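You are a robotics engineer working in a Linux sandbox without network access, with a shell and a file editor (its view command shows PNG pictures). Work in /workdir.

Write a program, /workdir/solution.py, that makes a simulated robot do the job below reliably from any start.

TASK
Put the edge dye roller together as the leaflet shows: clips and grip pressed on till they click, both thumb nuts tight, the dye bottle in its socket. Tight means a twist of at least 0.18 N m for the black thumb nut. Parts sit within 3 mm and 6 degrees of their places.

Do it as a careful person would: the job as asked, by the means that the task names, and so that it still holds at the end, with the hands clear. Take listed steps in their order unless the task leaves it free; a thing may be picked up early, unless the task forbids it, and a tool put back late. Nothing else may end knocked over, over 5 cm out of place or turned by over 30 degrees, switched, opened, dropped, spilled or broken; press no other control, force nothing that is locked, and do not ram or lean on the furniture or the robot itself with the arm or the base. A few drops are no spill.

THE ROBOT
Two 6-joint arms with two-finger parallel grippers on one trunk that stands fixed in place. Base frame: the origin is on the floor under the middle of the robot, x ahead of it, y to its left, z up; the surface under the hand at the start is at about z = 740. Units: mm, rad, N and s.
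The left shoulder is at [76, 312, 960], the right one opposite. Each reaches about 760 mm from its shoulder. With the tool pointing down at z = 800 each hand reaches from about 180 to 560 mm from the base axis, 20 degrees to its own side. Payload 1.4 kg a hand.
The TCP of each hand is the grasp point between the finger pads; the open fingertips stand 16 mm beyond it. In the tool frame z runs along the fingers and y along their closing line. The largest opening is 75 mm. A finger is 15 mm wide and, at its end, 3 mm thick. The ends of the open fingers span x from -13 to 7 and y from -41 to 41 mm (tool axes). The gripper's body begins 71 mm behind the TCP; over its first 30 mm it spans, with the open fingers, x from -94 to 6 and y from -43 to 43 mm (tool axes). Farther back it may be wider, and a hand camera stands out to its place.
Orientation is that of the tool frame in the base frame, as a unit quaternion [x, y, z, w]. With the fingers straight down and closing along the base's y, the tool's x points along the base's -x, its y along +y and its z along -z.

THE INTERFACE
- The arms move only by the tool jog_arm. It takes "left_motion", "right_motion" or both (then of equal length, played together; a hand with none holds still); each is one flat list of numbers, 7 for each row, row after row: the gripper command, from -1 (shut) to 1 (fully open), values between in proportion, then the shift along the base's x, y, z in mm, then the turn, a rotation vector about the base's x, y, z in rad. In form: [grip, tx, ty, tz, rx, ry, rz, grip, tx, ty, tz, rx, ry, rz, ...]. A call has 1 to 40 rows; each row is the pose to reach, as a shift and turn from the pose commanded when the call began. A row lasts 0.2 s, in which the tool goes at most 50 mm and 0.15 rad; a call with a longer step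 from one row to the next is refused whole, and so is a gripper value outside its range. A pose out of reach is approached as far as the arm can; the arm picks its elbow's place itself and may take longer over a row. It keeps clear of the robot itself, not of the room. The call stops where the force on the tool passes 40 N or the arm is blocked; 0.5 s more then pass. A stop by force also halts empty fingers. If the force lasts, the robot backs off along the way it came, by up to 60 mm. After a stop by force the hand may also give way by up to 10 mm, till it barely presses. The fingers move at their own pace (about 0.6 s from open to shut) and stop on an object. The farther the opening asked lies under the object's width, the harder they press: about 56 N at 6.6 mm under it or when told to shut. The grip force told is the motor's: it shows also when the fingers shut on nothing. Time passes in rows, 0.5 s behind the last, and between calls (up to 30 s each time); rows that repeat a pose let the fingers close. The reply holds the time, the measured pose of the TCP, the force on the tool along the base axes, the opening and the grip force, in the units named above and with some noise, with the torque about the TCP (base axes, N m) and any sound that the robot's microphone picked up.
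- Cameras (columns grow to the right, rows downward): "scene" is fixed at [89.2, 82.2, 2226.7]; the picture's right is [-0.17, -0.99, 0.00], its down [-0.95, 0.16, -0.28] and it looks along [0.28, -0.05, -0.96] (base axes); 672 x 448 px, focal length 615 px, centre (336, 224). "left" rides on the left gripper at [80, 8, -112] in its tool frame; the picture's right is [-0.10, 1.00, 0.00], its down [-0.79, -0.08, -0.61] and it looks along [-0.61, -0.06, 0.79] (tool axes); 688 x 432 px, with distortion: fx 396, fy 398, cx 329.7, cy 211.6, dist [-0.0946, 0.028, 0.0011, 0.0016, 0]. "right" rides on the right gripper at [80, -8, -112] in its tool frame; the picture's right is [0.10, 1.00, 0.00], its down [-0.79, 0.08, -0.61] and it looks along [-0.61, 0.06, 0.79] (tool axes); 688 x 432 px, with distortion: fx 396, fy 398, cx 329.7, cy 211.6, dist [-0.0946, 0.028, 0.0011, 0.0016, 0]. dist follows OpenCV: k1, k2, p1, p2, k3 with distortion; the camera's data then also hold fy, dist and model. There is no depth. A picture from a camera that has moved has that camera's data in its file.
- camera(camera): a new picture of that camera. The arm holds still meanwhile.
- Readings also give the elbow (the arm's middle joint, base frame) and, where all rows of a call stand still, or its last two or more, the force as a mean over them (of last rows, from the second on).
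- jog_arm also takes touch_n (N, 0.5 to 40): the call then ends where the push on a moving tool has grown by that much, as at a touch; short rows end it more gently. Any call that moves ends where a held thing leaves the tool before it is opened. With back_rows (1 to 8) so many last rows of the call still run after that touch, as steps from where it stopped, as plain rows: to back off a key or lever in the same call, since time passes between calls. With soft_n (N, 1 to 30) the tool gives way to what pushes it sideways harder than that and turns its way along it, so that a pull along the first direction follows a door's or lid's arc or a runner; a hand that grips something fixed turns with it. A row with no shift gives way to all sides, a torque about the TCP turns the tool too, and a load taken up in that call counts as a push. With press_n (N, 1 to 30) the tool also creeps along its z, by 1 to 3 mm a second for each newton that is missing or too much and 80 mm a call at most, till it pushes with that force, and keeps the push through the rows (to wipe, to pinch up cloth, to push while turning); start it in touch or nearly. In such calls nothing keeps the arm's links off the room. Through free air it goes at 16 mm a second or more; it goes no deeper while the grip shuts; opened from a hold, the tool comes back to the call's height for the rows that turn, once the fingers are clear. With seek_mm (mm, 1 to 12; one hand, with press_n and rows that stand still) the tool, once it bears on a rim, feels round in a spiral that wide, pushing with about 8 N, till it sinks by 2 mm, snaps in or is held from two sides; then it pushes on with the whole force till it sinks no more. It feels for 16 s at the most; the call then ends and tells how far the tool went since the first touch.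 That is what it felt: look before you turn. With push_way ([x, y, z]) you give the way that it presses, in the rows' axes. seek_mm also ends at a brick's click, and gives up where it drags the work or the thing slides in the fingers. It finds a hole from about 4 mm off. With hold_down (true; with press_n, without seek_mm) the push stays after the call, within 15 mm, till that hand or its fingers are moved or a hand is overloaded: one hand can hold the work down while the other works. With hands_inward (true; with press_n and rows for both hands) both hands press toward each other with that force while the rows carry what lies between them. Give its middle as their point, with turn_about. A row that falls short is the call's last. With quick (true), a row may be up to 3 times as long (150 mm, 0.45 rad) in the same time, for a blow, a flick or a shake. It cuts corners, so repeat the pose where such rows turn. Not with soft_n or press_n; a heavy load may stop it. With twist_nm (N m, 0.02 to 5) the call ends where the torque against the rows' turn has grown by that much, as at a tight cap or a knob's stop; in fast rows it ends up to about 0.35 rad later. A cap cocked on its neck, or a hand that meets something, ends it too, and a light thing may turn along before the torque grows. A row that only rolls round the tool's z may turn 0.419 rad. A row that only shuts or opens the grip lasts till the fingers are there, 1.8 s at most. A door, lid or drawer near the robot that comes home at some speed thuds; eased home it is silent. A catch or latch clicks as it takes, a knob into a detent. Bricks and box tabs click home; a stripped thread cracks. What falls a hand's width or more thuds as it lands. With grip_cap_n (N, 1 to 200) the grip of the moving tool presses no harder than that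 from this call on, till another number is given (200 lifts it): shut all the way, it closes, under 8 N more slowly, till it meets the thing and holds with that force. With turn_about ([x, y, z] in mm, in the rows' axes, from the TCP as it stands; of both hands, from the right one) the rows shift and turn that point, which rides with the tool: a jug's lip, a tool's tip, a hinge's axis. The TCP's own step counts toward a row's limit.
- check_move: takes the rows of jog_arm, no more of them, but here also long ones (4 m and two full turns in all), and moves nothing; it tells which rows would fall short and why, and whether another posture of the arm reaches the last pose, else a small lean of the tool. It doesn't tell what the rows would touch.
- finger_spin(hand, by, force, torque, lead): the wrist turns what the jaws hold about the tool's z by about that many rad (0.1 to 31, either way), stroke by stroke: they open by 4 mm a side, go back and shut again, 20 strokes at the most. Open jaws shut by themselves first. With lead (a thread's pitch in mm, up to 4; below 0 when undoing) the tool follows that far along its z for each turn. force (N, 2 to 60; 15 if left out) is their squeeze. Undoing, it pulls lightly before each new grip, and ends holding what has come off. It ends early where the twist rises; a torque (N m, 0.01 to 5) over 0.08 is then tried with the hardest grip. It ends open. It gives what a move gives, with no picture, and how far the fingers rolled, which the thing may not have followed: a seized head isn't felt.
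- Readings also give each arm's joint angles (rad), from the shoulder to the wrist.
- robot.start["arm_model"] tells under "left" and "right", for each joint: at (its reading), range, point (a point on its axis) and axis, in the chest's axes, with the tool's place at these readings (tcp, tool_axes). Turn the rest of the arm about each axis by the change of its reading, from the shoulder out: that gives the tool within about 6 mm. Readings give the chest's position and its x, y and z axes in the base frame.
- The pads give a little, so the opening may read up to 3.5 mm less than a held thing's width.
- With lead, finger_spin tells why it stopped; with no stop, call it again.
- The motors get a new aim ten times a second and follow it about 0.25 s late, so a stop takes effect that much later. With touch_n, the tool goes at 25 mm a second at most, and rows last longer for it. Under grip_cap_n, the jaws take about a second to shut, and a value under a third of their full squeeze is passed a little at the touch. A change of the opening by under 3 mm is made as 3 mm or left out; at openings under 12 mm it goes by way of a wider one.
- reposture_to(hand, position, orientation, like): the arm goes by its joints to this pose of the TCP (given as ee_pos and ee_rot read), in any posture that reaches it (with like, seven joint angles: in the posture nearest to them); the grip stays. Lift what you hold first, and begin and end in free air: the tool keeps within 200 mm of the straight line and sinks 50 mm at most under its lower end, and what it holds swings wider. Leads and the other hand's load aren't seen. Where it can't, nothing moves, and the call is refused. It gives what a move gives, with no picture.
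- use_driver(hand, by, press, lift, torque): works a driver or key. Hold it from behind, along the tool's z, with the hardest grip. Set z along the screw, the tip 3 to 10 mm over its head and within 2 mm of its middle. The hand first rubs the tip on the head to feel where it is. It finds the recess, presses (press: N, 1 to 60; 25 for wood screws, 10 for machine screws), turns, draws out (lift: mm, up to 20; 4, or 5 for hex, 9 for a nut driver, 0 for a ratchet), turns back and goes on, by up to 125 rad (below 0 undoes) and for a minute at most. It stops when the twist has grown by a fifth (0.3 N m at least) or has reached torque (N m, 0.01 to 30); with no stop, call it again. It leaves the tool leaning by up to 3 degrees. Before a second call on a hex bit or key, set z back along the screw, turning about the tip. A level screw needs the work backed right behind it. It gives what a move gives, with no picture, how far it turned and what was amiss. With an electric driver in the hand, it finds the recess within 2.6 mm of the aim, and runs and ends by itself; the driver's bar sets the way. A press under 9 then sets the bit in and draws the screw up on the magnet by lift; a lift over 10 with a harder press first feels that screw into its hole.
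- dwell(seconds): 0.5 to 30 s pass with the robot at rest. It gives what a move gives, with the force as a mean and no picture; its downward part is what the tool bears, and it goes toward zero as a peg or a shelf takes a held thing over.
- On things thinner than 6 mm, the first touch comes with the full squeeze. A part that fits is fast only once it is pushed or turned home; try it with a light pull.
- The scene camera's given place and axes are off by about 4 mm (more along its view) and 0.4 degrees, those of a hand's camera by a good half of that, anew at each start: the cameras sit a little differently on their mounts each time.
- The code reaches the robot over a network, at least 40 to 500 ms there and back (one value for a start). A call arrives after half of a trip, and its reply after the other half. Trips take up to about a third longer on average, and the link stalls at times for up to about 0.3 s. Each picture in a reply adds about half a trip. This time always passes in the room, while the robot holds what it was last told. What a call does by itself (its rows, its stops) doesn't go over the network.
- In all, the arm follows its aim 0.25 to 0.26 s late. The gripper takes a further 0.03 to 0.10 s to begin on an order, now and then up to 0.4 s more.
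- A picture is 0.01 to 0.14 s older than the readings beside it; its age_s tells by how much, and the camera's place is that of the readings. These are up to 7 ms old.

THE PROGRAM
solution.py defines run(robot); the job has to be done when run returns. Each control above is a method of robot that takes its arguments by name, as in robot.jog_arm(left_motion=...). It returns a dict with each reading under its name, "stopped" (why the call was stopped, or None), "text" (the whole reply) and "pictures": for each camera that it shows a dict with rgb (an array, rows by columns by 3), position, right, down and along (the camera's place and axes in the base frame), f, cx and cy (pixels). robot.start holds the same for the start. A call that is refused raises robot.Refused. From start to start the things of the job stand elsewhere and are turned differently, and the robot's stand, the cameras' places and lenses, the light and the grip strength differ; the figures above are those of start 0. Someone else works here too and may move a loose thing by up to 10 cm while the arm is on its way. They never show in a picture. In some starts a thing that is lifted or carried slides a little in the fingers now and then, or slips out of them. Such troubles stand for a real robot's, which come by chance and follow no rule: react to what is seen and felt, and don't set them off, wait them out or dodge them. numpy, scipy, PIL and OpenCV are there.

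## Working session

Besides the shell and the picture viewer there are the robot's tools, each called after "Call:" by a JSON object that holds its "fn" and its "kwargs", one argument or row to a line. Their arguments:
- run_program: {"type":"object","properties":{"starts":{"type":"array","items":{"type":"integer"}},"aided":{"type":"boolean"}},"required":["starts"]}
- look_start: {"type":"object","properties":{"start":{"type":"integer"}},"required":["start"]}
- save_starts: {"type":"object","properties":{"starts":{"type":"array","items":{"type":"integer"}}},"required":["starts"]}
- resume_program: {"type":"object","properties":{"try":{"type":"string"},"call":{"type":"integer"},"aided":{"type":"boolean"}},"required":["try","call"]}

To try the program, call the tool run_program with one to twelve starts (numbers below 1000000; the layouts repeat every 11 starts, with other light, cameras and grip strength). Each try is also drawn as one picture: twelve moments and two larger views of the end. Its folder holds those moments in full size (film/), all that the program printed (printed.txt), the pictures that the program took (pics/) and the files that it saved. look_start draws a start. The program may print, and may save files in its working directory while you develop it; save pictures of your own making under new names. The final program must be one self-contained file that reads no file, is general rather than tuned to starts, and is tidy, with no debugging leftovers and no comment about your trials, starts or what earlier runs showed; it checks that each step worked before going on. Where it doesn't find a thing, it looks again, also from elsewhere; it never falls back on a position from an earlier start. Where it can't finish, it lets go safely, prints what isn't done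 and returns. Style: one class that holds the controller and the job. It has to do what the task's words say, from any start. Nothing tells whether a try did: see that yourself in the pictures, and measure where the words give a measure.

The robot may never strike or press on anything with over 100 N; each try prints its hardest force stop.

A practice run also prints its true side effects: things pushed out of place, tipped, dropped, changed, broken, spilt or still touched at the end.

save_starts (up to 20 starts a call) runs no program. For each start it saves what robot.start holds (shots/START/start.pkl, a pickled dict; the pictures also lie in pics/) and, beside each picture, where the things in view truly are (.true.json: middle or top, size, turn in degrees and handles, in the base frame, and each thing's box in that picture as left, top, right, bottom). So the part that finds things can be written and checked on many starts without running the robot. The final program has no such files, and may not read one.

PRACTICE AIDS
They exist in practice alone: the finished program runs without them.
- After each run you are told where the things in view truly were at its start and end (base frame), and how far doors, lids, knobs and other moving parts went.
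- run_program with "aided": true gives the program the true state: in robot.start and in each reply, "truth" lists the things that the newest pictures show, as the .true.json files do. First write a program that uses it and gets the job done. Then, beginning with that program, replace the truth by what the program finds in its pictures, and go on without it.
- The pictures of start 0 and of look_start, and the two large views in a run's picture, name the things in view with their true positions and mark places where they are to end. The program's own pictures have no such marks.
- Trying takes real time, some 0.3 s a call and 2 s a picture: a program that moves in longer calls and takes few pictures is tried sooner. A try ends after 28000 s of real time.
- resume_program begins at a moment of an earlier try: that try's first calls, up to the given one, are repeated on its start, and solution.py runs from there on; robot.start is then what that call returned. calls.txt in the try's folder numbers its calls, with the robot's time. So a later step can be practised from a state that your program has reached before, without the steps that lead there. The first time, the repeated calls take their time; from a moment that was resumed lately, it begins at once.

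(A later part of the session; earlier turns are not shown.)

```bash
cd /workdir; cat src/e_job.py | head -700
```

```text
# ---------------------------------------------------------------- the job

CRUISE = TABLE + 125
GONE, SEEN, SURE = 0.27, 0.4, 0.52
PICK_GAP, RELEASE_GAP = 6.0, 4.0
SKEWS = [frame(12 * Z, rot(rad(tilt))) @ frame(-12 * Z)
         for tilt in sorted(product(range(-21, 22, 7), (0, LEAN_STEP / 2), range(-21, 22, 7)), key=norm)]
PECKS = lattice((-8, -8, 0), (8, 8, 0), 0.5)[:, :2]
MOST_TRIM = np.repeat((5.0, rad(1)), 3)
RAKE = 70.0
FIRM_TWIST = 0.33
PATIENCE = 16


class Job:
    """Keeps an estimate of the arms and of everything on the table, and puts the roller together."""

    def __init__(self, robot):
        self.robot = robot
        self.rng = np.random.default_rng(0)
        self.things = []
        self.spread = np.diag(np.r_[FLAW_DOUBT, FLAW_DOUBT, np.zeros(6 * 20)])
        self.arms = [self.new_arm('left', 1, slice(0, FLAWS)), self.new_arm('right', -1, slice(FLAWS, 2 * FLAWS))]
        self.overview = None
        self.hints = {}
        self.heard = []
        self.halt = ''
        self.setbacks = 0

    def new_arm(self, name, side, slot):
        start = self.robot.start
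        read = frame(start[name + '_ee_pos'], Rotation.from_quat(start[name + '_ee_rot']).as_matrix())
        picture = start['pictures'][name]
        given = inv(read) @ given_camera(picture)
        gains = white_balance(picture, given_camera(picture))
        opening = start[name + '_gripper_width']
        return Record(name=name, side=side, slot=slot, shoulder=np.add(start['chest position'], (60, 300 * side, 0)),
                      read=read, aim=read, opening=opening, asked=WIDEST, force=ORIGIN, torque=ORIGIN,
                      flaws=np.zeros(FLAWS), trim=np.zeros(6), given=given, gains=[gains], load=None, width=0.0,
                      parked=False, adrift=False,
                      mount=fitted_mount(dict(picture, levels=picture['rgb'] * gains), given, opening, self.rng))

    # ------------------------------------------------------------ what is where
    # One Kalman filter holds the errors of both arms' readings and of every thing's pose.
    # The pose of a held thing is kept in the tool frame.

    def tool(self, arm):
        """Where the hand truly is."""
        return nudged(arm.read, flaw_basis(arm.shoulder, arm.read) @ arm.flaws)

    def pose_of(self, thing):
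        return thing.pose if thing.arm is None else self.tool(thing.arm) @ thing.pose

    def known(self, sort):
        return [thing for thing in self.things if thing.sort is sort]

    def loose(self, sort):
        return [thing for thing in self.known(sort) if thing.seat is None]

    @property
    def base(self):
        return self.known(BASE)[0]

    def standing(self, *but):
        """The things that no hand holds, as placed shapes."""
        return [(t.sort.form, t.pose) for t in self.things if t.arm is None and not any(t is b for b in but)]

    def add(self, sort, pose, own_doubt, on=None):
        first = min(set(range(2 * FLAWS, len(self.spread), 6)) - {t.slot.start for t in self.things})
        thing = Record(sort=sort, pose=pose, slot=slice(first, first + 6), arm=None, seat=None, finished=False,
                       agreement=0.0)
        self.things.append(thing)
        self.tie(thing, self.riding(pose, on), own_doubt)
        return thing

    def forget(self, thing):
        self.things = [t for t in self.things if t is not thing]
        self.tie(thing, self.riding(thing.pose, None), 0)

    def riding(self, pose, on):
        """How the error of a pose follows from the state, where it rides on a thing or an arm."""
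        rows = np.zeros((6, len(self.spread)))
        if any(on is arm for arm in self.arms):
            rows[:, on.slot] = lever(pose[:3, 3] - self.tool(on)[:3, 3]) @ flaw_basis(on.shoulder, on.read)
        elif on is not None:
            rows[:, on.slot] = lever(pose[:3, 3] - on.pose[:3, 3])
        return rows

    def tie(self, thing, rows, own_doubt):
        shared = rows @ self.spread
        self.spread[thing.slot], self.spread[:, thing.slot] = shared, shared.T
        self.spread[thing.slot, thing.slot] = shared @ rows.T + own_doubt

    def loosen(self, thing, more_doubt):
        self.spread[thing.slot, thing.slot] += more_doubt

    def relative(self, arm, thing):
        """How the error of a thing's pose, as the arm's camera would see it, follows from the state."""
        if thing.arm is arm:
            rows = self.riding(None, None)
            rows[:, thing.slot] = in_axes(self.tool(arm))
            return rows
        return self.riding(thing.pose, thing) - self.riding(thing.pose, arm)

    def fuse(self, view, thing, fit):
        rows = self.relative(view.arm, thing)
        prior = rows @ self.spread @ rows.T
        ray = unit(fit.pose[:3, 3] - self.camera_of(view.arm)[:3, 3])
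        floor = doubt(0.15, 0.15, 12 / thing.sort.radius + 0.05, 12 / thing.sort.radius + 0.05)
        floor[:3, :3] += max(0.5, 25 / thing.sort.radius) ** 2 * np.outer(ray, ray)
        soften = inv(np.eye(6) + fit.information @ floor)
        pull = soften @ (inv(prior) + fit.information) @ gap(fit.pose, self.pose_of(thing))
        gain = self.spread @ rows.T @ inv(np.eye(6) + soften @ fit.information @ prior)
        change = gain @ pull
        self.spread -= gain @ soften @ fit.information @ rows @ self.spread
        self.spread = (self.spread + self.spread.T) / 2
        for arm in self.arms:
            arm.flaws = arm.flaws + change[arm.slot]
        for each in self.things:
            twist, axis = change[each.slot], each.pose[:3, :3] @ each.sort.axis * each.sort.round
            each.pose = nudged(each.pose, np.r_[twist[:3], twist[3:] - axis * (axis @ twist[3:])])

    def absorb(self, reply):
        for arm in self.arms:
            read = frame(reply[arm.name + '_ee_pos'], Rotation.from_quat(reply[arm.name + '_ee_rot']).as_matrix())
            moved = distance(read, arm.read)
            keep = np.r_[np.ones(FLAWS - 6), [np.exp(-moved / 150 - min(moved / 15, 0.15))] * 6]
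            arm.flaws = arm.flaws * keep
            self.spread[arm.slot] *= keep[:, None]
            self.spread[:, arm.slot] *= keep
            self.spread[arm.slot, arm.slot] += np.diag(FLAW_DOUBT * (1 - keep ** 2))
            arm.read, arm.opening = read, reply[arm.name + '_gripper_width']
            arm.force, arm.torque = (np.array(reply[arm.name + key]) for key in ('_wrist_force', '_ft_torque'))

    # ------------------------------------------------------------ moving
    # Goals are true poses; arm.aim is the present command, and arm.trim what commands have been found to lack.
    # An arm is adrift after a command out of its reach: what it aims for then has to be found from where it settles.

    def room(self, arm, poses):
        """How much room the arm has left to its limits, with the hand truly at these poses."""
        shift = arm.flaws[10:13] - mid_flaws(*arm.shoulder)[1][:3] @ arm.flaws[:10]
        return inverse(arm.shoulder + shift, poses, arm.flaws[:6])[1]

    def command_for(self, arm, goal, push=ORIGIN, sway=0.0):
        """The command that brings the hand to a true pose and makes it push (N) and twist (N mm) there.

        sway: how far to lean on each joint besides, as a multiple of what its friction takes up."""
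        read = nudged(goal, -flaw_basis(arm.shoulder, goal) @ arm.flaws)
        wrench = np.r_[push, ORIGIN][:6]
        if arm.load:
            weight = Z * arm.load.sort.weight
            wrench += np.r_[weight, np.cross(goal[:3, :3] @ carry(arm.load.pose, arm.load.sort.middle), weight)]
        q = inverse(arm.shoulder, read)[0]
        give = jacobian(arm.shoulder, q).T @ wrench / 1000 / STIFFNESS + DRAG * sway
        return nudged(read, gap(forward(arm.shoulder, q + give), forward(arm.shoulder, q)) + arm.trim)

    def send(self, arm, commands, **options):
        """Plays commands, one a row; tells whether the arm went all the way."""
        rows = []
        for command in commands:
            before = rows[-1] if rows else arm.aim
            count = int(distance(command, before) / 44) + 1
            rows += [nudged(before, gap(command, before) * (k + 1) / count) for k in range(count)]
        arm.parked = False
        for first in range(0, len(rows), 40):
            motion = [float(v) for row in rows[first:first + 40]
                      for v in (2 * arm.asked / WIDEST - 1, *gap(row, arm.aim))]
            reply = self.robot.jog_arm(**{arm.name + '_motion': motion}, **options)
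            self.absorb(reply)
            self.heard.append(str(reply.get('heard')))
            self.halt = str(reply['stopped'] or '')
            stopped = self.halt or 'out of reach' in reply['text']
            arm.aim = arm.read if stopped else rows[:first + 40][-1]
            arm.adrift = not self.halt if stopped else arm.adrift
            self.check_grip(arm)
            if stopped:
                return False
        return True

    def check_grip(self, arm):
        """Notices by the fingers' opening that a held part has slipped out or round."""
        if arm.load and abs(arm.opening - arm.width) > np.clip(arm.width / 2, 0.5, 3):
            if arm.opening < 0.5:
                self.lose(arm.load, 'has slipped out')
            arm.width = arm.opening
            raise RuntimeError(f'the {arm.load.sort.name} has slipped in the fingers')

    def planned(self, arm):
        """The true pose that the present command aims for."""
        here = self.tool(arm)
        return nudged(here, gap(arm.aim, self.command_for(arm, here)))

    def rock_through(self, arm, *stations):
        """Goes by stations of (pose, push, rows), rocking the joints so that their friction doesn't bend the way."""
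        path = [arm.aim]
        for pose, push, rows in stations:
            start, end = path[-1], self.command_for(arm, pose, push)
            path += [nudged(start, gap(end, start) * (k + 1) / rows) for k in range(rows)]
        path = path[1:] + [end] * 3
        rock = gap(self.command_for(arm, pose, push, 1.3), end)
        return self.send(arm, [nudged(command, rock * (-1) ** (left + 1) * min(1, left / 3))
                               for command, left in zip(path, reversed(range(len(path))))])

    def creep(self, arm, goal, pace=3.0, push=ORIGIN):
        """Goes slowly and straight to a pose, at pace mm a row."""
        rows = int(distance(arm.aim, self.command_for(arm, goal, push)) / pace) + 1
        return self.rock_through(arm, (goal, push, int(np.clip(rows, 2, 36))))

    def rise(self, arm, height):
        self.creep(arm, within_reach(arm.shoulder, shifted(self.tool(arm), height * Z)), pace=5)

    def settle(self, arm, goal, within=1.0):
        """Goes straight to a pose in free air, and corrects till it is there."""
        for _ in range(2 + arm.adrift):
            command = self.command_for(arm, goal)
            lead = line_to(arm.aim, command, 12) if distance(arm.aim, command) > 6 else []
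            shake = [self.command_for(arm, goal, sway=sway) for sway in (1.8, -1.5, 1.2, -0.9, 0.6, 0)]
            if not self.send(arm, lead + shake):
                break
            off = gap(self.tool(arm), goal)
            if arm.adrift:
                arm.aim, arm.adrift = nudged(arm.aim, off), False
                continue
            arm.trim = np.clip(arm.trim - off * (0.7 if norm(off[:3]) > 2.5 else 0.45), -MOST_TRIM, MOST_TRIM)
            if norm(off * (1, 1, 0.5, 50, 50, 50)) < within:
                break

    def bulk(self, arm):
        """Points on the hand and what it holds, in the tool frame."""
        if arm.load:
            return np.r_[skin(arm.opening), carry(arm.load.pose, arm.load.sort.form.rows[::3, 0])]
        return np.r_[skin(arm.opening), skin(arm.asked)]

    def raised(self, arm, pose):
        """The pose, lifted clear of what stands below it and brought within reach."""
        points = carry(pose, self.bulk(arm))
        lack = (height_at(self.maps()[-1], points) - points[:, 2]).max()
        return within_reach(arm.shoulder, shifted(pose, Z * max(lack, 0)))

    def travel(self, arm, goal):
        """Goes up as far as needed, across and down to a pose, with the other arm out of the way."""
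        for other in self.arms:
            if other is not arm and not other.parked and not self.is_home(arm, goal):
                self.park(other)
        for _ in range(3):
            start = self.planned(arm)
            q0, q1 = inverse(arm.shoulder, np.array([start, goal]))[0]
            ends = [forward(arm.shoulder, q0 + (q1 - q0) * s) for s in np.linspace(0, 1, 9)]
            length = sum(map(distance, ends, ends[1:]))
            across = np.array([forward(arm.shoulder, q0 + (q1 - q0) * s) for s in np.r_[0, eased(length, 38)]])
            points = self.bulk(arm) @ across[:, :3, :3].transpose(0, 2, 1) + across[:, None, :3, 3]
            ground = height_at(self.maps()[-1], points) + (14 if length > 60 else 0)
            if norm((goal - start)[:2, 3]) > 130:
                ground = np.maximum(ground, CRUISE)
            lack = (ground - points[..., 2]).max(axis=1)
            level = (across[:, 2, 3] + lack)[lack > 0].max(initial=0)
            across[:, 2, 3] = np.maximum(across[:, 2, 3], level)
            path = list(across[1:])
            if level > start[2, 3] + 1:
                path = line_to(start, across[0], 30) + path
            if level > goal[2, 3] + 1:
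                path += line_to(across[-1], goal, 24)
            commands = [within_reach(arm.shoulder, self.command_for(arm, pose)) for pose in path]
            if self.send(arm, commands) or distance(arm.read, commands[-1]) < 20:
                return
            self.rise(arm, 40)
        raise RuntimeError(f'the {arm.name} arm is blocked')

    def home(self, arm):
        return frame(arm.shoulder + (120, 330 * arm.side, 70), aimed(70 * arm.side, 15, 0))

    def is_home(self, arm, pose):
        return distance(pose, self.home(arm)) < 1

    def park(self, arm):
        if not arm.parked:
            self.travel(arm, self.home(arm))
            arm.parked = True

    def maps(self, *but):
        return height_maps(self.standing(*but))

    def open_to(self, arm, opening, commands=(), **options):
        """Opens or shuts the fingers, and then plays commands."""
        arm.asked = float(np.clip(opening, 0, WIDEST))
        return self.send(arm, [arm.aim, *commands], **options)

    # ------------------------------------------------------------ seeing

    def camera_of(self, arm):
        return self.tool(arm) @ arm.mount

    def snap(self, arm):
        picture = self.robot.camera(camera=arm.name)['pictures'][arm.name]
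        arm.read = given_camera(picture) @ inv(arm.given)
        if len(arm.gains) < 7 and picture['along'][2] < -0.6:
            arm.gains.append(white_balance(picture, self.camera_of(arm)))
        return Record(arm=arm, picture=dict(picture, levels=picture['rgb'] * np.median(arm.gains, axis=0).astype('f')))

    def around(self, arm, but=None):
< truncated lines 303-444 >
...r arm in self.arms) < 755

    def places_to_look(self, sort, hints):
        for pose in hints:
            yield carry(pose, sort.middle), 50, 0
        for pose, side in product(hints[-1:], (1, -1)):
            yield carry(pose, sort.middle), 110, side
            self.overview = None
        for spot in self.leads(sort):
            yield spot, 45, (self.setbacks + 1) % 3 - 1
        for spot in lattice((310, -600, TABLE), (710, 600, TABLE), 200):
            yield spot, 130, -1

    def find(self, sort):
        """Looks for one more thing of a sort: where it was last, where the scene camera shows its like, everywhere."""
        hints = self.hints.get(sort.name, ())
        least = SEEN + 0.1 * (sort in (CHEEK, PLATE))
        for spot, reach, side in self.places_to_look(sort, hints):
            view = self.in_range(spot) and self.go_and_look(spot, away=int(200 + (sort.radius + reach) / 2), side=side)
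            found = view and self.recognise(view, sort, spot, reach, hints)
            if not found or found.score < least:
                continue
            thing = self.adopt(view, sort, found)
            for rider, place in sort.riders:
                self.add(rider, thing.pose @ frame(place), doubt(1.0, 0.4, 0.6, 0.8), thing)
            if sort in FIXTURES and found.score > SURE:
                return
            spot = carry(thing.pose, sort.middle)
            view = self.go_and_look(spot, thing, away=int(190 + sort.radius / 2), side=side - 1 if side > -1 else 1)
            if sort in FIXTURES or thing.agreement > max(least + 0.03, found.score - 0.15, 0.95 - found.score):
                return
            self.forget(thing)
            found = view and self.recognise(view, sort, spot, 35)
            if found and found.score > (SEEN + 0.05 if norm(misplacement(sort, found.fit.pose, thing.pose)[:3]) < 5
                                        else SURE + 2 * (least - SEEN)):
                self.adopt(view, sort, found)
                return
        self.overview = None
        raise RuntimeError(f'no {sort.name} can be found')

    # ------------------------------------------------------------ planning

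    def grasp_costs(self, sort, grasps, poses, maps, finger_gap, steepest, run_up=ORIGIN):
        """What it costs to hold a part, by pose, arm, grasp and spin of the part."""
        turned = np.array(poses)[:, None] @ sort.spins
        local = np.array([g.pose for g in grasps])
        own, widths, spots = (np.array(v) for v in zip(*[(g.cost, g.pinch.width, g.spot) for g in grasps]))
        up = turned[..., 2, :3]
        n, s, g = np.nonzero((np.abs(up @ local[:, :3, 1].T) < np.sin(rad(steepest)))
                             & (up @ local[:, :3, 2].T < -0.2) & np.isfinite(own))
        tools = turned[n, s] @ local[g]
        before = tools.copy()
        before[:, :3, 3] += run_up
        above = before.copy()
        above[:, 2, 3] += 25
        room = np.array([np.min([self.room(arm, p) for p in (tools, before, above)], axis=0) for arm in self.arms])
        free = np.zeros(len(tools))
        for width in set(widths):
            k = np.flatnonzero((widths[g] == width) & (room.max(axis=0) > 0.03))
            points = np.r_[skin(min(width + 2 * finger_gap, WIDEST)), skin(width)[:2 * len(FINGER_SKIN):2]]
            free[k] = clearance(maps, tools[k], points)
            if abs(run_up[1]) > 1:
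                free[k] = np.minimum(free[k], clearance(maps, before[k], points))
        overhang = np.einsum('kij,kj->ki', turned[n, s, :3, :3], sort.middle - spots[g])
        twist = sort.weight * (np.cross(overhang, Z) * tools[:, :3, 1]).sum(axis=1)
        cost = (own[g] + np.interp(free, (0, *MARGINS), (np.inf, 5, 1.6, 0.4, 0)) + (twist / 25) ** 2
                + 2 * (1 + tools[:, 2, 2]) + 4 * tools[:, 2, 1] ** 2
                + np.where(room > 0.03, 40 * np.maximum(0.25 - room, 0) ** 2 + 0.03 / np.maximum(room, 0.03), np.inf))
        table = np.full((len(turned), 2, len(grasps), len(sort.spins)), np.inf, np.float32)
        table[n, :, g, s] = np.nan_to_num(cost.T, nan=np.inf, posinf=np.inf)
        return table

    def best_spins(self, *how):
        table = self.grasp_costs(*how)
        return table.min(axis=3), table.argmin(axis=3)

    def free_spots(self, thing, maps):
        """A few places on the bare table, with room around them, to set a part down."""
        room = cv2.distanceTransform((maps[0] < TABLE + 2).astype(np.uint8), cv2.DIST_L2, 3)
        spots = lattice((290, -520, TABLE), (560, 520, TABLE), 15)
        wide = height_at(room, spots) - thing.sort.radius
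        in_the_way = np.exp(-((spots[:, 1] - self.base.pose[1, 3]) / 130) ** 2) * (thing.sort is BOTTLE)
        worth = np.minimum(wide, 65) - np.abs(spots[:, 1]) / 25 - np.abs(spots[:, 0] - 380) / 8 - 40 * in_the_way
        chosen = []
        for k in np.argsort(-worth):
            if wide[k] > 25 and len(chosen) < 4 and all(norm(spots[k] - other) > 130 for other in chosen):
                chosen.append(spots[k])
        return chosen

    def first_grasps(self, thing, grasps, maps):
        """What it costs to take a part up, by arm and grasp; with the part's spin and the hand's skew for each.

        A small part that can hardly be reached is pinched askew, to bring it nearer."""
        sort = thing.sort
        if thing.arm:
            cost = np.full((2, len(grasps)), np.inf)
            cost[int(thing.arm is self.arms[1]), -1] = 0
            return cost, np.zeros(cost.shape, int), np.zeros(cost.shape, int)
        tables = [self.best_spins(sort, grasps, [thing.pose], maps, PICK_GAP, 22 if sort.radius < 45 else 46)]
        for skew in SKEWS[1:] if sort.radius < 60 else ():
            extra = 3 + np.square(np.degrees(norm(rotvec(skew))) / 9)
            if min(costs.min() for costs, _ in tables) < extra + 5:
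                break
            askew = [Record(pose=g.pose @ skew, pinch=g.pinch, spot=g.spot,
                            cost=g.cost + extra if g.pinch.cost < 1 else np.inf) for g in grasps]
            tables.append(self.best_spins(sort, askew, [thing.pose], maps, PICK_GAP + 1, 32))
        costs, spins = (np.concatenate(both) for both in zip(*tables))
        costs = costs + self.rng.uniform(0, 1.5 * self.setbacks, costs.shape)
        best = costs.argmin(axis=0)
        return costs.min(axis=0), np.take_along_axis(spins, best[None], 0)[0], best

    def plan(self, thing, seat, aside=False, without=None):
        """The first move on the cheapest way of a part to its seat, by way of the table where it must be.

        aside: the first move has to end on the table; without: a thing to think away."""
        sort, maps = thing.sort, self.maps(thing, without)
        grasps = grasps_of(sort)
        if thing.arm:
            present = Record(pose=inv(thing.pose), pinch=Record(width=thing.arm.width), spot=sort.middle, cost=0)
            grasps = grasps + [present]
        start, spin, skew = self.first_grasps(thing, grasps, maps)
        goals = [shifted(self.seat_pose(sort, seat), sort.drop * Z)]
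        (fit,), (end_spin,) = self.best_spins(sort, grasps, goals, maps, RELEASE_GAP, 46, -sort.way * (sort.entry + 6))
        total = np.where((skew > 0) | aside, np.inf, start + fit)
        a, g = np.unravel_index(total.argmin(), total.shape)
        goal, cost = goals[0] @ sort.spins[end_spin[a, g]], total[a, g]
        spots = self.free_spots(thing, maps) if cost > 14 else ()
        if len(spots):
            goals = [resting(sort, R, spot) for spot in spots for R in stances(sort, 30, fallen=False)]
            take, spins = self.best_spins(sort, grasps, goals, maps, PICK_GAP, 8)
            leans = round(360 / LEAN_STEP)
            tips = (0, -1, 1, -2, 2) if sort in LOOSE or sort is GRIP else (0,)
            index = np.arange(len(grasps))
            like = np.array([np.where(index < len(sort.grasps), index // leans * leans + (index + k) % leans, index)
                             for k in tips])
            put = take[:, :, like] + 0.7 * np.square(tips)[:, None]
            to_go = fit
            for _ in range(3):
                onward = put.min(axis=2) + 10 + np.minimum((take + to_go).min(axis=(1, 2)), 1000)[:, None, None]
                to_go = np.minimum(fit, onward.min(axis=0))
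            if (start + onward).min() < min(cost, np.inf if aside else 1000):
                n, a, g = np.unravel_index((start + onward).argmin(), onward.shape)
                other = like[put[n, a, :, g].argmin(), g]
                goal = goals[n] @ sort.spins[spins[n, a, other]] @ grasps[other].pose @ inv(grasps[g].pose)
                goal, cost, seat = shifted(goal, Z * (TABLE - lowest(sort.form, goal))), (start + onward).min(), None
        if not np.isfinite(cost):
            return None
        return Record(thing=thing, arm=self.arms[a], grasp=grasps[g], spin=sort.spins[spin[a, g]],
                      skew=SKEWS[skew[a, g]], goal=goal, end_spin=sort.spins[end_spin[a, g]], seat=seat, cost=cost)

    def hosts(self, sort, seat):
        """The fitted parts that are to take a part."""
        return [t for t in self.known(sort.host) if t.seat is not None and (len(sort.seats) == 1 or t.seat == seat)]

    def seat_pose(self, sort, seat):
        """Where a part is to go, given how far ahead or back the parts that take it have come to sit."""
        offsets = [misplacement(host.sort, host.pose, self.base.pose @ host.sort.seats[host.seat])[:3]
                   @ self.base.pose[:3, 0] for host in self.hosts(sort, seat)]
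        return self.base.pose @ shifted(sort.seats[seat], X * np.mean(offsets or 0))

    def off_seat(self, thing, seat):
        """The twist from a part's seat to where it is."""
        return misplacement(thing.sort, self.pose_of(thing), self.seat_pose(thing.sort, seat))

    def before_seat(self, thing, seat):
        """How far a part is before a seat, and its shift to the side of the way in, in the base's axes."""
        off = self.off_seat(thing, seat)[:3] @ self.base.pose[:3, :3]
        height = -off @ thing.sort.way
        return height, off + height * thing.sort.way

    def is_at(self, thing, seat, within):
        height, aside = self.before_seat(thing, seat)
        return norm(aside) < 6 and -5 < height < within

    def way_in(self, sort):
        return self.base.pose[:3, :3] @ sort.way

    # ------------------------------------------------------------ taking and letting go

    def stand_off(self, arm, pose, back=45):
        """Goes to where the camera overlooks what a hand at that pose would reach."""
        self.travel(arm, self.raised(arm, shifted(pose, 10 * Z - back * pose[:3, 2])))

    def over(self, thing, tool):
        """The tool pose, moved up along its pads till the fingertips clear a part."""
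        top = carry(thing.pose, thing.sort.form.corners)[:, 2].max()
        height = np.clip(top - carry(tool, FINGER_SKIN)[:, 2].min() + 5, 8, 45)
        return shifted(tool, height * unit(Z - tool[2, 1] * tool[:3, 1]))

    def lose(self, thing, why):
        """Gives a part up as missing, and keeps the poses where it most likely is."""
        sort, hints = thing.sort, [self.pose_of(thing)]
        if thing.arm:
            thing.arm.load = None
            places = [thing.origin] + [self.seat_pose(sort, seat) for seat in range(len(sort.seats))]
            hints = ([pose for pose in places if norm((pose - hints[0])[:2, 3]) < 30]
                     + [resting(sort, hints[0][:3, :3], np.r_[carry(hints[0], sort.middle)[:2], TABLE])])
        self.hints[sort.name] = hints
        self.forget(thing)
        raise RuntimeError(f'the {sort.name} {why}')

    def expect(self, arm, thing, least):
        """Measures a standing part, searching wider if need be; gives it up if it isn't there."""
        view = self.look(arm, thing)
        if thing.agreement < SURE:
            self.search_wider(view, thing, doubt(4, 1.5, 1.5, 4))
        if thing.agreement < least:
            self.lose(thing, 'is not where it was')

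    def opening_round(self, thing, tool, width, least):
        """How far to open the fingers round a width of a part: well clear of it, where there is room."""
        maps = self.maps(thing)
        openings = [min(width + 2 * each, WIDEST) for each in (12, 9, least)]
        return next((each for each in openings if clearance(maps, tool[None], skin(each))[0] > 2), openings[-1])

    def close_in(self, arm, thing, grasp, width):
        """Brings the open fingers to a pose, given in a standing part's frame, round a width of it."""
        arm.asked = WIDEST
        self.stand_off(arm, self.over(thing, thing.pose @ grasp))
        self.loosen(thing, doubt(1.5, 0.3, 0.5, 1.5) * (thing.seat is None))
        self.expect(arm, thing, SEEN)
        arm.asked = self.opening_round(thing, thing.pose @ grasp, width, PICK_GAP)
        self.travel(arm, self.over(thing, thing.pose @ grasp))
        self.settle(arm, self.over(thing, thing.pose @ grasp), within=1.5)
        self.expect(arm, thing, GONE)
        self.creep(arm, thing.pose @ grasp)
        for _ in range(3):
            self.look(arm, thing)
            if norm(gap(self.tool(arm), thing.pose @ grasp) * (1, 1, 1, 40, 40, 40)) < 1.7:
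                break
            self.settle(arm, thing.pose @ grasp)

    def slide_doubt(self, thing, slide, twist):
        """The covariance of a held part's pose after it may have slid in the pads, mostly the way it is loaded."""
        carried = lever(thing.pose[:3, 3] - (0, 0, 9))
        spread = np.diag(np.r_[0.3 * slide, 0.2 + slide / 20, 0.3 * slide,
                               rad((0.3 + twist / 12, twist, 0.3 + twist / 12))] ** 2)
        ways = np.array([Z, self.way_in(thing.sort)]) @ self.tool(thing.arm)[:3, :3] * (slide, 0, slide)
        spread[:3, :3] += ways.T @ ways / 2
        return carried @ spread @ carried.T

    def take_hold(self, arm, thing, pinch):
        """Shuts the fingers, which squares the part to the pads as far as the opening shows it."""
        pose, thing.origin = inv(self.tool(arm)) @ thing.pose, thing.pose
        point, axis = carry(pose, pinch.point), pose[:3, :3] @ pinch.axis
        squaring = rotvec(swing(axis, Y * np.sign(axis[1])))
        self.open_to(arm, 0)
        if not max(pinch.width - 4.5, 0.5) < arm.opening < pinch.width + 2 + 16 * norm(squaring):
            self.lose(thing, 'was missed')
        unsure = squaring * (0.5 if arm.opening > pinch.width + 0.3 else 0.1)
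        R = rot(squaring - unsure) @ pose[:3, :3]
        thing.pose, thing.arm, thing.best = frame(point * (1, 0, 1) - R @ pinch.point, R), arm, 0.0
        arm.load, arm.width = thing, arm.opening
        unsure = lever(-R @ pinch.point) @ np.r_[ORIGIN, unsure]
        shift = 0.5 + thing.sort.radius / 40 + norm(unsure[3:]) * 8
        self.tie(thing, self.riding(None, None), self.slide_doubt(thing, 0.5, 2.0) + np.outer(unsure, unsure)
                 + np.diag(np.square([shift, 0.3, shift, *rad([0.5] * 3)])))
```

```bash
cd /workdir; sed -n 700,1174p src/e_job.py
```

```text
                 + np.diag(np.square([shift, 0.3, shift, *rad([0.5] * 3)])))

    def check_hold(self, thing, *wanted, slide=1.0):
        """Measures a held part, and what lies beyond it; searches wider if it shows worse than it did."""
        self.loosen(thing, self.slide_doubt(thing, slide, 1.5 * slide))
        view = self.look(thing.arm, thing, *wanted)
        if thing.agreement < max(SEEN, thing.best - 0.1):
            self.search_wider(view, thing, self.slide_doubt(thing, 5, 12))
        thing.best = max(thing.best - 0.04, thing.agreement)

    def draw_out(self, thing):
        """Takes a held part straight out of the seat that it is at, or else straight up."""
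        sort = thing.sort
        at_seat = any(self.is_at(thing, seat, sort.entry + 4) for seat in range(len(sort.seats)))
        self.creep(thing.arm, shifted(self.tool(thing.arm), 22 * (-self.way_in(sort) if at_seat else Z)))

    def grip(self, move):
        thing, pinch = move.thing, move.grasp.pinch
        thing.pose = thing.pose @ move.spin
        self.close_in(move.arm, thing, move.grasp.pose @ move.skew, pinch.width + 6 * norm(rotvec(move.skew)))
        self.take_hold(move.arm, thing, pinch)

    def pick(self, move):
        self.grip(move)
        self.draw_out(move.thing)
        self.check_hold(move.thing)

    def unload(self, thing):
        """Counts a held part as standing where it is."""
        arm = thing.arm
        rows = self.riding(self.pose_of(thing), arm) + self.relative(arm, thing)
        thing.pose, thing.arm, arm.load = self.pose_of(thing), None, None
        self.tie(thing, rows, doubt(0.8, 0.8, 1.2, 1.2))

    def let_go(self, arm, thing):
        """Takes the push off, opens the fingers and draws them away from a part."""
        if thing.arm:
            self.unload(thing)
        tool = self.tool(arm)
        if arm.asked == 0:
            self.send(arm, line_to(arm.aim, self.command_for(arm, tool), 15))
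            self.open_to(arm, self.opening_round(thing, tool, arm.opening + 1, RELEASE_GAP))
        self.creep(arm, within_reach(arm.shoulder, self.over(thing, tool)))
        self.stand_off(arm, self.planned(arm), 35)
        self.open_to(arm, WIDEST)

    def touch_down(self, thing):
        """Lowers a held part till it bears on something, and leaves it there to be found anew."""
        arm = thing.arm
        for _ in range(30):
            before = self.tool(arm)[2, 3]
            self.creep(arm, shifted(self.planned(arm), -6 * Z), pace=2)
            if self.tool(arm)[2, 3] - self.planned(arm)[2, 3] > 3.5 and before - self.tool(arm)[2, 3] < 3:
                break
        self.let_go(arm, thing)
        self.hints[thing.sort.name] = [thing.pose]
        self.forget(thing)

    def set_down(self, thing, goal):
        arm = thing.arm
        self.travel(arm, self.raised(arm, shifted(goal @ inv(thing.pose), 20 * Z)))
        self.check_hold(thing, slide=2)
        self.settle(arm, self.raised(arm, goal @ inv(thing.pose)), within=2)
        self.touch_down(thing)

    def put_aside(self, thing):
        """Brings a part, held or not, to a free place on the table."""
        if thing.arm:
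            self.draw_out(thing)
            self.check_hold(thing, slide=3)
        move = self.plan(thing, 0, aside=True)
        if not thing.arm:
            if move is None:
                raise RuntimeError(f'the {thing.sort.name} cannot be reached')
            self.pick(move)
        self.set_down(thing, move.goal if move else thing.origin)

    def best_hook(self, thing, arm):
        """Where the shut fingers can get behind a part, and the pull from there; None if there is no such place."""
        middle, points, others = carry(thing.pose, thing.sort.middle), skin(0), self.maps(thing)
        azimuth, floor = heading(middle - arm.shoulder), lowest(thing.sort.form, thing.pose)
        hooks = []
        for veer in (0, -30, 30, -60, 60):
            way = turn(Z, azimuth + veer) @ -X
            passage = np.array([shifted(thing.pose, way * RAKE * s + 4 * Z) for s in (0.4, 0.7, 1)])
            if not clearance(others, passage, thing.sort.form.rows[:, 0]).all():
                continue
            for pitch, roll, behind in product(range(10, 66, 5), range(-90, 91, 45), range(6, 70, 3)):
                R = aimed(azimuth, pitch, roll)
                tip = middle - way * behind - R @ (-2, 0, FINGERTIP)
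                pose = frame(np.r_[tip[:2], floor + 4.2 - (FINGER_SKIN * (1, 0, 1) @ R[2]).min() + 2 * abs(R[2, 1])], R)
                hooks.append((pose, way * RAKE, abs(veer) / 30 + behind / 10 + self.rng.uniform(0, self.setbacks / 2)))
        if not hooks:
            return None
        poses, pulls, costs = (np.array(each) for each in zip(*hooks))
        stations = [poses + np.pad(pulls[..., None] * s, ((0, 0), (0, 1), (3, 0))) for s in (0, 0.5, 1)]
        free = np.min([clearance(maps, each, points) for maps, each in zip((self.maps(), others, others), stations)], 0)
        room = np.min([self.room(arm, each) for each in stations], axis=0)
        costs = np.where((free > 1) & (room > 0.03), costs + 4 / np.maximum(free, 1) + 0.1 / np.abs(room), np.inf)
        return (poses[costs.argmin()], pulls[costs.argmin()]) if np.isfinite(costs.min()) else None

    def rake(self, thing):
        """Draws a part that no hand can take a little nearer, and leaves it to be found anew."""
        arm = min(self.arms, key=lambda each: norm(thing.pose[:3, 3] - each.shoulder))
        hook = self.best_hook(thing, arm)
        if hook is None:
            self.lose(thing, 'cannot be brought to its place')
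        pose, pull = inv(thing.pose) @ hook[0], hook[1]
        self.note('rake', thing, 0, arm.name, hook[0][:3, 2].round(2), hook[0][:3, 1].round(2), pull.round())
        arm.asked = WIDEST
        self.stand_off(arm, shifted(thing.pose @ pose, 25 * Z), 60)
        self.expect(arm, thing, SEEN)
        self.open_to(arm, 0)
        self.travel(arm, self.raised(arm, thing.pose @ pose))
        self.look(arm, thing)
        self.settle(arm, self.raised(arm, thing.pose @ pose))
        self.creep(arm, thing.pose @ pose)
        self.settle(arm, thing.pose @ pose, within=2)
        self.creep(arm, shifted(thing.pose @ pose, pull), pace=4)
        self.creep(arm, within_reach(arm.shoulder, shifted(thing.pose @ pose, 0.9 * pull + 40 * Z)), pace=5)
        self.hints[thing.sort.name] = [shifted(thing.pose, 0.9 * pull)]
        self.forget(thing)

    def back_off(self):
        """Frees the empty hands after a mishap, and lifts them clear."""
        for arm in self.arms:
            if not arm.load and not arm.parked:
                if arm.asked < arm.opening - 0.5:
                    self.open_to(arm, arm.opening + 2 * PICK_GAP)
                self.rise(arm, 35)

    # ------------------------------------------------------------ fitting
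    # The cameras bring a part to within a millimetre or two of its way in; the rest is done by touch.

    def entering(self, move, height, aside=ORIGIN, twist=0.0):
        """The tool pose that holds a part at some height before its seat."""
        sort = move.thing.sort
        return (self.seat_pose(sort, move.seat) @ frame(aside - height * sort.way, turn(sort.way, twist))
                @ move.end_spin @ inv(move.thing.pose))

    def check_aim(self, move, slide):
        self.check_hold(move.thing, self.base, *self.hosts(move.thing.sort, move.seat), slide=slide)

    def line_up(self, move):
        """Brings a held part just before its way in, keeping farther off while it is well to the side."""
        thing, arm, maps = move.thing, move.arm, self.maps()
        self.check_aim(move, slide=2)
        for attempt in range(5):
            home = shifted(self.entering(move, thing.sort.stop + thing.sort.drop), 2.5 * Z)
            if self.room(arm, home) < -0.02 or not clearance(maps, home[None], skin(arm.opening))[0]:
                raise RuntimeError(f'the {thing.sort.name} lies badly in the fingers')
            far = norm(self.before_seat(thing, move.seat)[1]) > 5
            self.settle(arm, self.entering(move, thing.sort.entry + (14 if far else 6)), within=1.1)
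            self.check_aim(move, slide=0.3)
            error = norm(np.r_[self.before_seat(thing, move.seat)[1], self.off_seat(thing, move.seat)[3:] * 40])
            if not far and error < max(1.5, attempt):
                self.note('lined up', thing, move.seat, attempt)
                return
        raise RuntimeError(f'the {thing.sort.name} cannot be lined up')

    def lower(self, move, aside):
        """Lets a part in by short steps till it bears on something; gives the height at which it does."""
        height = self.before_seat(move.thing, move.seat)[0]
        for _ in range(8):
            push = 0.4 * self.way_in(move.thing.sort) * (height < move.thing.sort.entry - 2)
            self.creep(move.arm, self.entering(move, height - 5, aside), pace=1.5, push=push)
            before, height = height, self.before_seat(move.thing, move.seat)[0]
            self.note('lower', move.thing, move.seat)
            if height > before - 1.5 or height < -5:
                break
        return height

    def peck(self, move, level, aim, twist, force):
        """Lifts a part off the rim that it rests on, shifts it, bears down again and twists it to and fro."""
        way, aside = self.way_in(move.thing.sort), self.before_seat(move.thing, move.seat)[1]
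        self.rock_through(move.arm, (self.entering(move, level + 1.5, aside), ORIGIN, 3),
                          (self.entering(move, level + 1.5, aim), ORIGIN, 3),
                          (self.entering(move, level, aim), 0.4 * way, 3),
                          *[(self.entering(move, level - 0.5, aim, twist * k), force * way, 4)
                            for k in ((0, 1, -1, 0) if twist else (0,))])
        self.note('peck', move.thing, move.seat, aim.round(1), float(force))

    def is_caught(self, move, level):
        """Whether a part, moved to and fro under a light push, is held from both sides."""
        sort, ends = move.thing.sort, []
        aside = self.before_seat(move.thing, move.seat)[1] * (0, 1, 1)
        for side in SIDES:
            self.rock_through(move.arm, (self.entering(move, level, aside + 6 * side * X), 0.8 * self.way_in(sort), 7))
            ends.append(self.before_seat(move.thing, move.seat)[1][0])
        self.rock_through(move.arm, (self.entering(move, level, aside + np.mean(ends) * X), 0.8 * self.way_in(sort), 4))
        self.note('wiggle', move.thing, move.seat, np.round(ends, 1), float(ends[1] - ends[0]))
        return ends[1] - ends[0] < (3.5 if sort is NUT and level > sort.stop + 2.5 else 2 * sort.slack[0] + 4)

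    def feel_in(self, move, mistrust):
        """Lets a lined-up part in; where it lands on a rim, tries the likeliest places round about.

        mistrust: how far off the camera may be about the part's distance, the more the smaller it is."""
        thing, sort = move.thing, move.thing.sort
        across = np.array([X, np.cross(sort.way, X)])
        takes = np.exp(-0.5 * np.square((PECKS[:, None] - PECKS) / sort.slack).sum(axis=2))
        ray = unit((self.pose_of(thing) - self.camera_of(move.arm))[:3, 3]) @ self.base.pose[:3, :3]
        blind = across @ ray * mistrust / sort.radius
        odds = np.exp(-0.5 * (PECKS @ inv(1.5 ** 2 * np.eye(2) + np.outer(blind, blind)) * PECKS).sum(axis=1))
        level, drift, deep = np.inf, ORIGIN, sort.stop + sort.drop + 5
        for step in range(15):
            height, aside = self.before_seat(thing, move.seat)
            if height < level - 1.3 or height < deep - 0.5 < level:
                level = self.lower(move, aside * (step > 0))
                if level < deep and (sort not in (TROUGH, CLIP, NUT) or self.is_caught(move, level)):
                    here = self.entering(move, *self.before_seat(thing, move.seat))
                    self.rock_through(move.arm, (here, 3 * self.way_in(sort), 6), (here, 0.5 * self.way_in(sort), 4))
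                    self.note('in', thing, move.seat, step)
                    return True
                continue
            level = min(level, height)
            odds *= 1 - 0.75 * takes[norm(PECKS - across @ aside, axis=1).argmin()]
            aim = PECKS[(takes @ odds).argmax()] @ across
            twist = np.clip(step - 3, 0, 3) * 25 / max(sort.radius, 35)
            self.peck(move, level, aim - drift, twist, 3.5 if level < sort.entry - 5 else 2)
            drift = np.clip(drift + 0.4 * (self.before_seat(thing, move.seat)[1] - aim), -3, 3)
        return False

    def slide(self, arm, length):
        """Shifts what the fingers hold along the base's y, pushing harder while it lags."""
        way, force = self.base.pose[:3, 1], 0.0
        goal = shifted(self.tool(arm), way * length)
        for _ in range(9):
            self.rock_through(arm, (goal, way * force, 4), (goal, way * force, 2), (goal, ORIGIN, 3))
            left = (goal - self.tool(arm))[:3, 3] @ way
            self.note('slide', None, 0, float(length), float(force), float(left))
            if abs(left) < 0.7:
                break
            force = np.clip(force * (force * left > 0) + 0.3 * left + 0.2 * np.sign(left), -7, 7)

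    def bring_midway(self, move):
        """Slides a part that is in its slot to the middle of its play along the base's y."""
        for _ in range(3):
            self.check_aim(move, slide=1)
            off = self.before_seat(move.thing, move.seat)[1][1]
            if abs(off) < 1:
                break
            self.slide(move.arm, -off)

    def press(self, move):
        """Pushes a part on, harder each time; tells whether it was heard to snap."""
        thing, arm = move.thing, move.arm
        for force in thing.sort.press:
            here, push = self.tool(arm), force * self.way_in(thing.sort)
            self.rock_through(arm, (here, push, 9), (here, push, 3), (here, ORIGIN, 5))
            self.note('press', thing, move.seat, force)
            if any(sound in words for words in self.heard for sound in ('snap', 'click')):
                return True
        return False

    def insert(self, move):
        thing, sort = move.thing, move.thing.sort
        self.travel(move.arm, self.raised(move.arm, self.entering(move, sort.entry + 20)))
        for mistrust in (40, 110, 60):
            self.line_up(move)
            self.heard = []
            if self.feel_in(move, mistrust):
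                if sort in (WIPER, CLIP):
                    self.bring_midway(move)
                if not sort.press or self.press(move):
                    return
            self.draw_out(thing)
        raise RuntimeError(f'the {sort.name} does not go in')

    def count_in(self, thing, seat):
        """Takes a part as fitted; it and those before it may have come to lie anywhere within their play."""
        thing.seat, self.setbacks = seat, 0
        for each in self.things:
            if each.seat is not None:
                sort, due = each.sort, self.base.pose @ each.sort.seats[each.seat]
                each.pose = nudged(each.pose, -misplacement(sort, each.pose, due) * (1, 1, sort is not NUT, 1, 1, 1))
                self.tie(each, self.riding(each.pose, self.base), sort.play)

    def sits(self, view, thing, seat):
        """Whether a picture shows a part in its seat as well as anywhere near it; if so, it counts as fitted."""
        sort = thing.sort
        free = self.measure(view, thing)
        height = np.clip(self.before_seat(thing, seat)[0], 0, sort.stop)
        pose = shifted(nudged(thing.pose, -self.off_seat(thing, seat)), -height * self.way_in(sort))
        rows = self.riding(pose, self.base) - self.riding(pose, view.arm)
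        fit = align(view.picture, self.camera_of(view.arm), sort.form, pose, sort.play + rows @ self.spread @ rows.T,
                    self.around(view.arm, thing), self.rng)
        self.note('released', thing, seat, f'{free:.2f}', f'{fit.agreement:.2f}' if fit else None, fit and misplacement(sort, fit.pose, pose)[:3].round(1))
        if not fit or fit.agreement < max(SEEN - 0.05, free - 0.05):
            return False
        off = np.abs(misplacement(sort, fit.pose, pose)[:3])
        if (off > (2.5, 1.9 if sort is WIPER else 2.8, 3.5 if sort is NUT else 1.5)).any():
            return False
        self.count_in(thing, seat)
        self.measure(view, thing)
        return True

    def centre(self, wiper):
        """Sees that the pressing has left the wiper midway between the cheeks, and slides it back if not."""
        wiper.finished = True
        for _ in range(3):
            self.loosen(wiper, np.diag(np.square(np.r_[2.5 * Y, ORIGIN])))
            for side in (0, 1):
                self.go_and_look(carry(wiper.pose, WIPER.middle), self.base, wiper, away=200, side=side)
            self.note('centre', wiper, 0, wiper.agreement, float(np.sqrt(np.diag(self.spread)[wiper.slot][1])))
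            move = abs(self.before_seat(wiper, 0)[1][1]) > 1.8 and self.plan(wiper, 0)
            if not move or move.seat is None:
                return
            self.grip(move)
            self.bring_midway(move)
            self.unload(wiper)
            self.let_go(move.arm, wiper)
            self.count_in(wiper, 0)

    # ------------------------------------------------------------ the nuts

    def turning(self, nut, grasp, degrees):
        """The tool pose that holds a nut at some angle about its stud."""
        return frame(nut.pose[:3, 3], self.base.pose[:3, :3] @ turn(Z, degrees)) @ grasp.pose

    def best_stroke(self, nut):
        """The arm and grasp that allow a long and easy turn of a nut, with that turn's first angle and its length."""
        grasps = [g for g in grasps_of(NUT) if g.pinch is NUT.pinches[0]]
        costs = self.grasp_costs(NUT, grasps, [self.seat_pose(NUT, nut.seat)], self.maps(nut), RELEASE_GAP + 1, 8)[0]
        best = (np.inf,)
        for count in range(2, 14):
            worst = np.max([np.roll(costs, k, axis=2) for k in range(count + 1)], axis=0)
            best = min(best, (worst.min() - 6 * np.log(count), *np.unravel_index(worst.argmin(), worst.shape), count))
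        if not np.isfinite(best[0]):
            raise RuntimeError('the nut cannot be turned')
        _, a, g, first, count = best
        angles = first * 15 - np.arange(0, count * 15 + 1, 5)
        room = self.room(self.arms[a], np.array([self.turning(nut, grasps[g], each) for each in angles]))
        angles = angles[room > min(0.3, 0.6 * room.max())]
        return self.arms[a], grasps[g], angles[0], angles[0] - angles[-1]

    def tighten(self, nut):
        """Screws a nut down, stroke by stroke, till a firm twist stops two of them, the second at once."""
        arm, grasp, first, sweep = self.best_stroke(nut)
        self.note('strokes', nut, nut.seat, arm.name, first, sweep, angle(grasp.pose[:3, 2], -Z))
        nut.pose = frame(nut.pose[:3, 3], self.base.pose[:3, :3] @ turn(Z, first))
        self.close_in(arm, nut, grasp.pose, grasp.pinch.width)
        turned, stops, lag = 0.0, 0, ORIGIN
        wide = grasp.pinch.width + 2 * RELEASE_GAP + 2
        for stroke in range(3600 // sweep):
            angles = np.arange(0, 31, 2) if stops else np.r_[0, sweep * eased(rad(sweep) * 300, 42)]
            path = [self.turning(nut, grasp, first - each) for each in angles]
            self.open_to(arm, 0, [self.command_for(arm, pose, -Z) for pose in path[1:]], twist_nm=FIRM_TWIST)
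            stops = stops + 1 if 'torque' in self.halt else 0
            done = int(np.argmin([distance(self.tool(arm), pose) for pose in path]))
            if abs(arm.opening - grasp.pinch.width) > 4 or norm(gap(self.tool(arm), path[done])[:3]) > 15:
                raise RuntimeError('the fingers have come off the nut')
            turned += angles[done]
            self.note('stroke', nut, nut.seat, stroke, stops, float(turned), arm.torque, arm.force, gap(self.tool(arm), path[done])[:3].round(1))
            if stops == 2:
                break
            nut.pose = shifted(nut.pose, -Z * np.clip(self.before_seat(nut, nut.seat)[0], 0, angles[done] / 360))
            self.open_to(arm, wide, [self.command_for(arm, shifted(pose, -lag)) for pose in path[done::-1]])
            lag = np.clip(lag + 0.6 * gap(self.tool(arm), path[0])[:3], -5, 5)
            if stroke % 4 == 0:
                self.loosen(nut, doubt(0, 0.7, 0, 0))
                self.look(arm, self.base, nut)
        else:
            self.lose(nut, 'does not get tight')
        self.open_to(arm, wide)
        self.let_go(arm, nut)
        self.loosen(nut, doubt(0.3, 1.5, 0.5, 0))
        self.look(arm, self.base, nut)
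        self.note('tight', nut, nut.seat, float(turned), nut.agreement)
        if turned < 4 * 360 and self.before_seat(nut, nut.seat)[0] > 4:
            raise RuntimeError('the nut binds above its seat')
        nut.finished = True

    # ------------------------------------------------------------ the order of the work

    def make_room(self, thing, seat):
        """Puts aside a loose part that keeps the hands from another one, or else draws that one nearer."""
        ends = (thing.pose, self.seat_pose(thing.sort, seat))
        others = [(min(norm((other.pose - end)[:3, 3]) for end in ends), other)
                  for sort in LOOSE for other in self.loose(sort) if other is not thing]
        for away, other in sorted(others, key=lambda pair: pair[0]):
            if away < 250 and self.plan(thing, seat, without=other):
                return self.put_aside(other)
        self.rake(thing)

    def install(self, sort):
        """Brings a part of a sort to a free seat, or to the table where it has to be taken another way."""
        taken = {thing.seat for thing in self.known(sort)}
        pairs = [(thing, seat) for thing in self.loose(sort) for seat in range(len(sort.seats)) if seat not in taken]
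        for thing, seat in pairs:
            if not sort.press and self.is_at(thing, seat, sort.stop + 4):
                view = self.go_and_look(carry(thing.pose, sort.middle), self.base, away=210, side=1, but=thing)
                if view and self.sits(view, thing, seat):
                    return
        moves = [move for move in (self.plan(*pair) for pair in pairs) if move]
        if not moves:
            return self.make_room(*pairs[0])
        move = min(moves, key=lambda m: m.cost)
        thing = move.thing
        self.pick(move)
        if move.seat is None:
            return self.set_down(thing, move.goal)
        self.insert(move)
        self.unload(thing)
        if sort.press:
            self.count_in(thing, move.seat)
        self.let_go(move.arm, thing)
        if not sort.press and not self.sits(self.look(move.arm, self.base, but=thing), thing, move.seat):
            raise RuntimeError(f'the {sort.name} does not seem to sit')

    def lies_on_base(self, thing):
        corners = carry(inv(self.base.pose) @ thing.pose, thing.sort.form.corners)
        return (np.abs(corners[:, :2]) < (82, 102)).all(axis=1).any()

    def gets_hemmed_in(self, thing):
        """Whether a loose part will be much harder to take once the plate and the fence are on."""
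        if thing.sort not in LOOSE or self.setbacks > 2 or norm((thing.pose - self.base.pose)[:2, 3]) > 200:
            return False
        coming = [(sort.form, self.base.pose @ sort.seats[0]) for sort in (PLATE, FENCE)]
        now, later = (self.first_grasps(thing, grasps_of(thing.sort), height_maps(self.standing(thing) + more))[0].min()
                      for more in ([], coming))
        return later > now + 4

    def next_chore(self):
        """What the state of the work calls for first, as words, a method and its subject; None when all is done."""
        for arm in self.arms:
            if arm.load:
                return f'put the {arm.load.sort.name} down', self.put_aside, arm.load
        for sort in FIXTURES + LOOSE + STEPS:
            if len(self.known(sort)) < max(1, len(sort.seats)):
                return f'find the {sort.name}', self.find, sort
        for nut in self.known(NUT):
            if nut.seat is not None and not nut.finished:
                return 'tighten the nut', self.tighten, nut
        to_fit = [sort for sort in STEPS if self.loose(sort)]
        if to_fit[:1] == [PLATE] and not self.known(WIPER)[0].finished:
            return 'centre the wiper', self.centre, self.known(WIPER)[0]
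        for sort in to_fit[1:]:
            for thing in self.loose(sort):
                if self.lies_on_base(thing) or to_fit[0] is PLATE and self.gets_hemmed_in(thing):
                    return f'move the {sort.name} out of the way', self.put_aside, thing
        return (f'fit the {to_fit[0].name}', self.install, to_fit[0]) if to_fit else None

    def work(self):
        """Does chore after chore, and takes each up anew after a mishap, till all is done or one won't succeed."""
        effort = Counter()
        while (chore := self.next_chore()) and effort[chore[0]] < PATIENCE:
            words, method, subject = chore
            self.note(words, None, 0)
            effort[words] += 1
            try:
                method(subject)
            except (RuntimeError, ValueError, self.robot.Refused) as mishap:
                print(f'While trying to {words}: {mishap}.')
                self.note('MISHAP', None, 0, mishap)
                effort[words] += 5 if method == self.find else 1
                self.setbacks += 1
                self.back_off()
        if chore:
            done = Counter(t.sort.name for t in self.things if t.seat is not None and (t.finished or t.sort is not NUT))
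            left = [sort.name for sort in STEPS if done[sort.name] < len(sort.seats)]
            print(f'Could not {chore[0]}. Not done: {", ".join(left)}.')
        self.stand_clear()

    def stand_clear(self):
        for arm in sorted(self.arms, key=lambda each: each.load is None):
            try:
                if arm.load:
                    self.touch_down(arm.load)
                self.park(arm)
            except (RuntimeError, ValueError, self.robot.Refused) as mishap:
                print(f'While clearing the hands: {mishap}.')


def run(robot):
    Job(robot).work()
```

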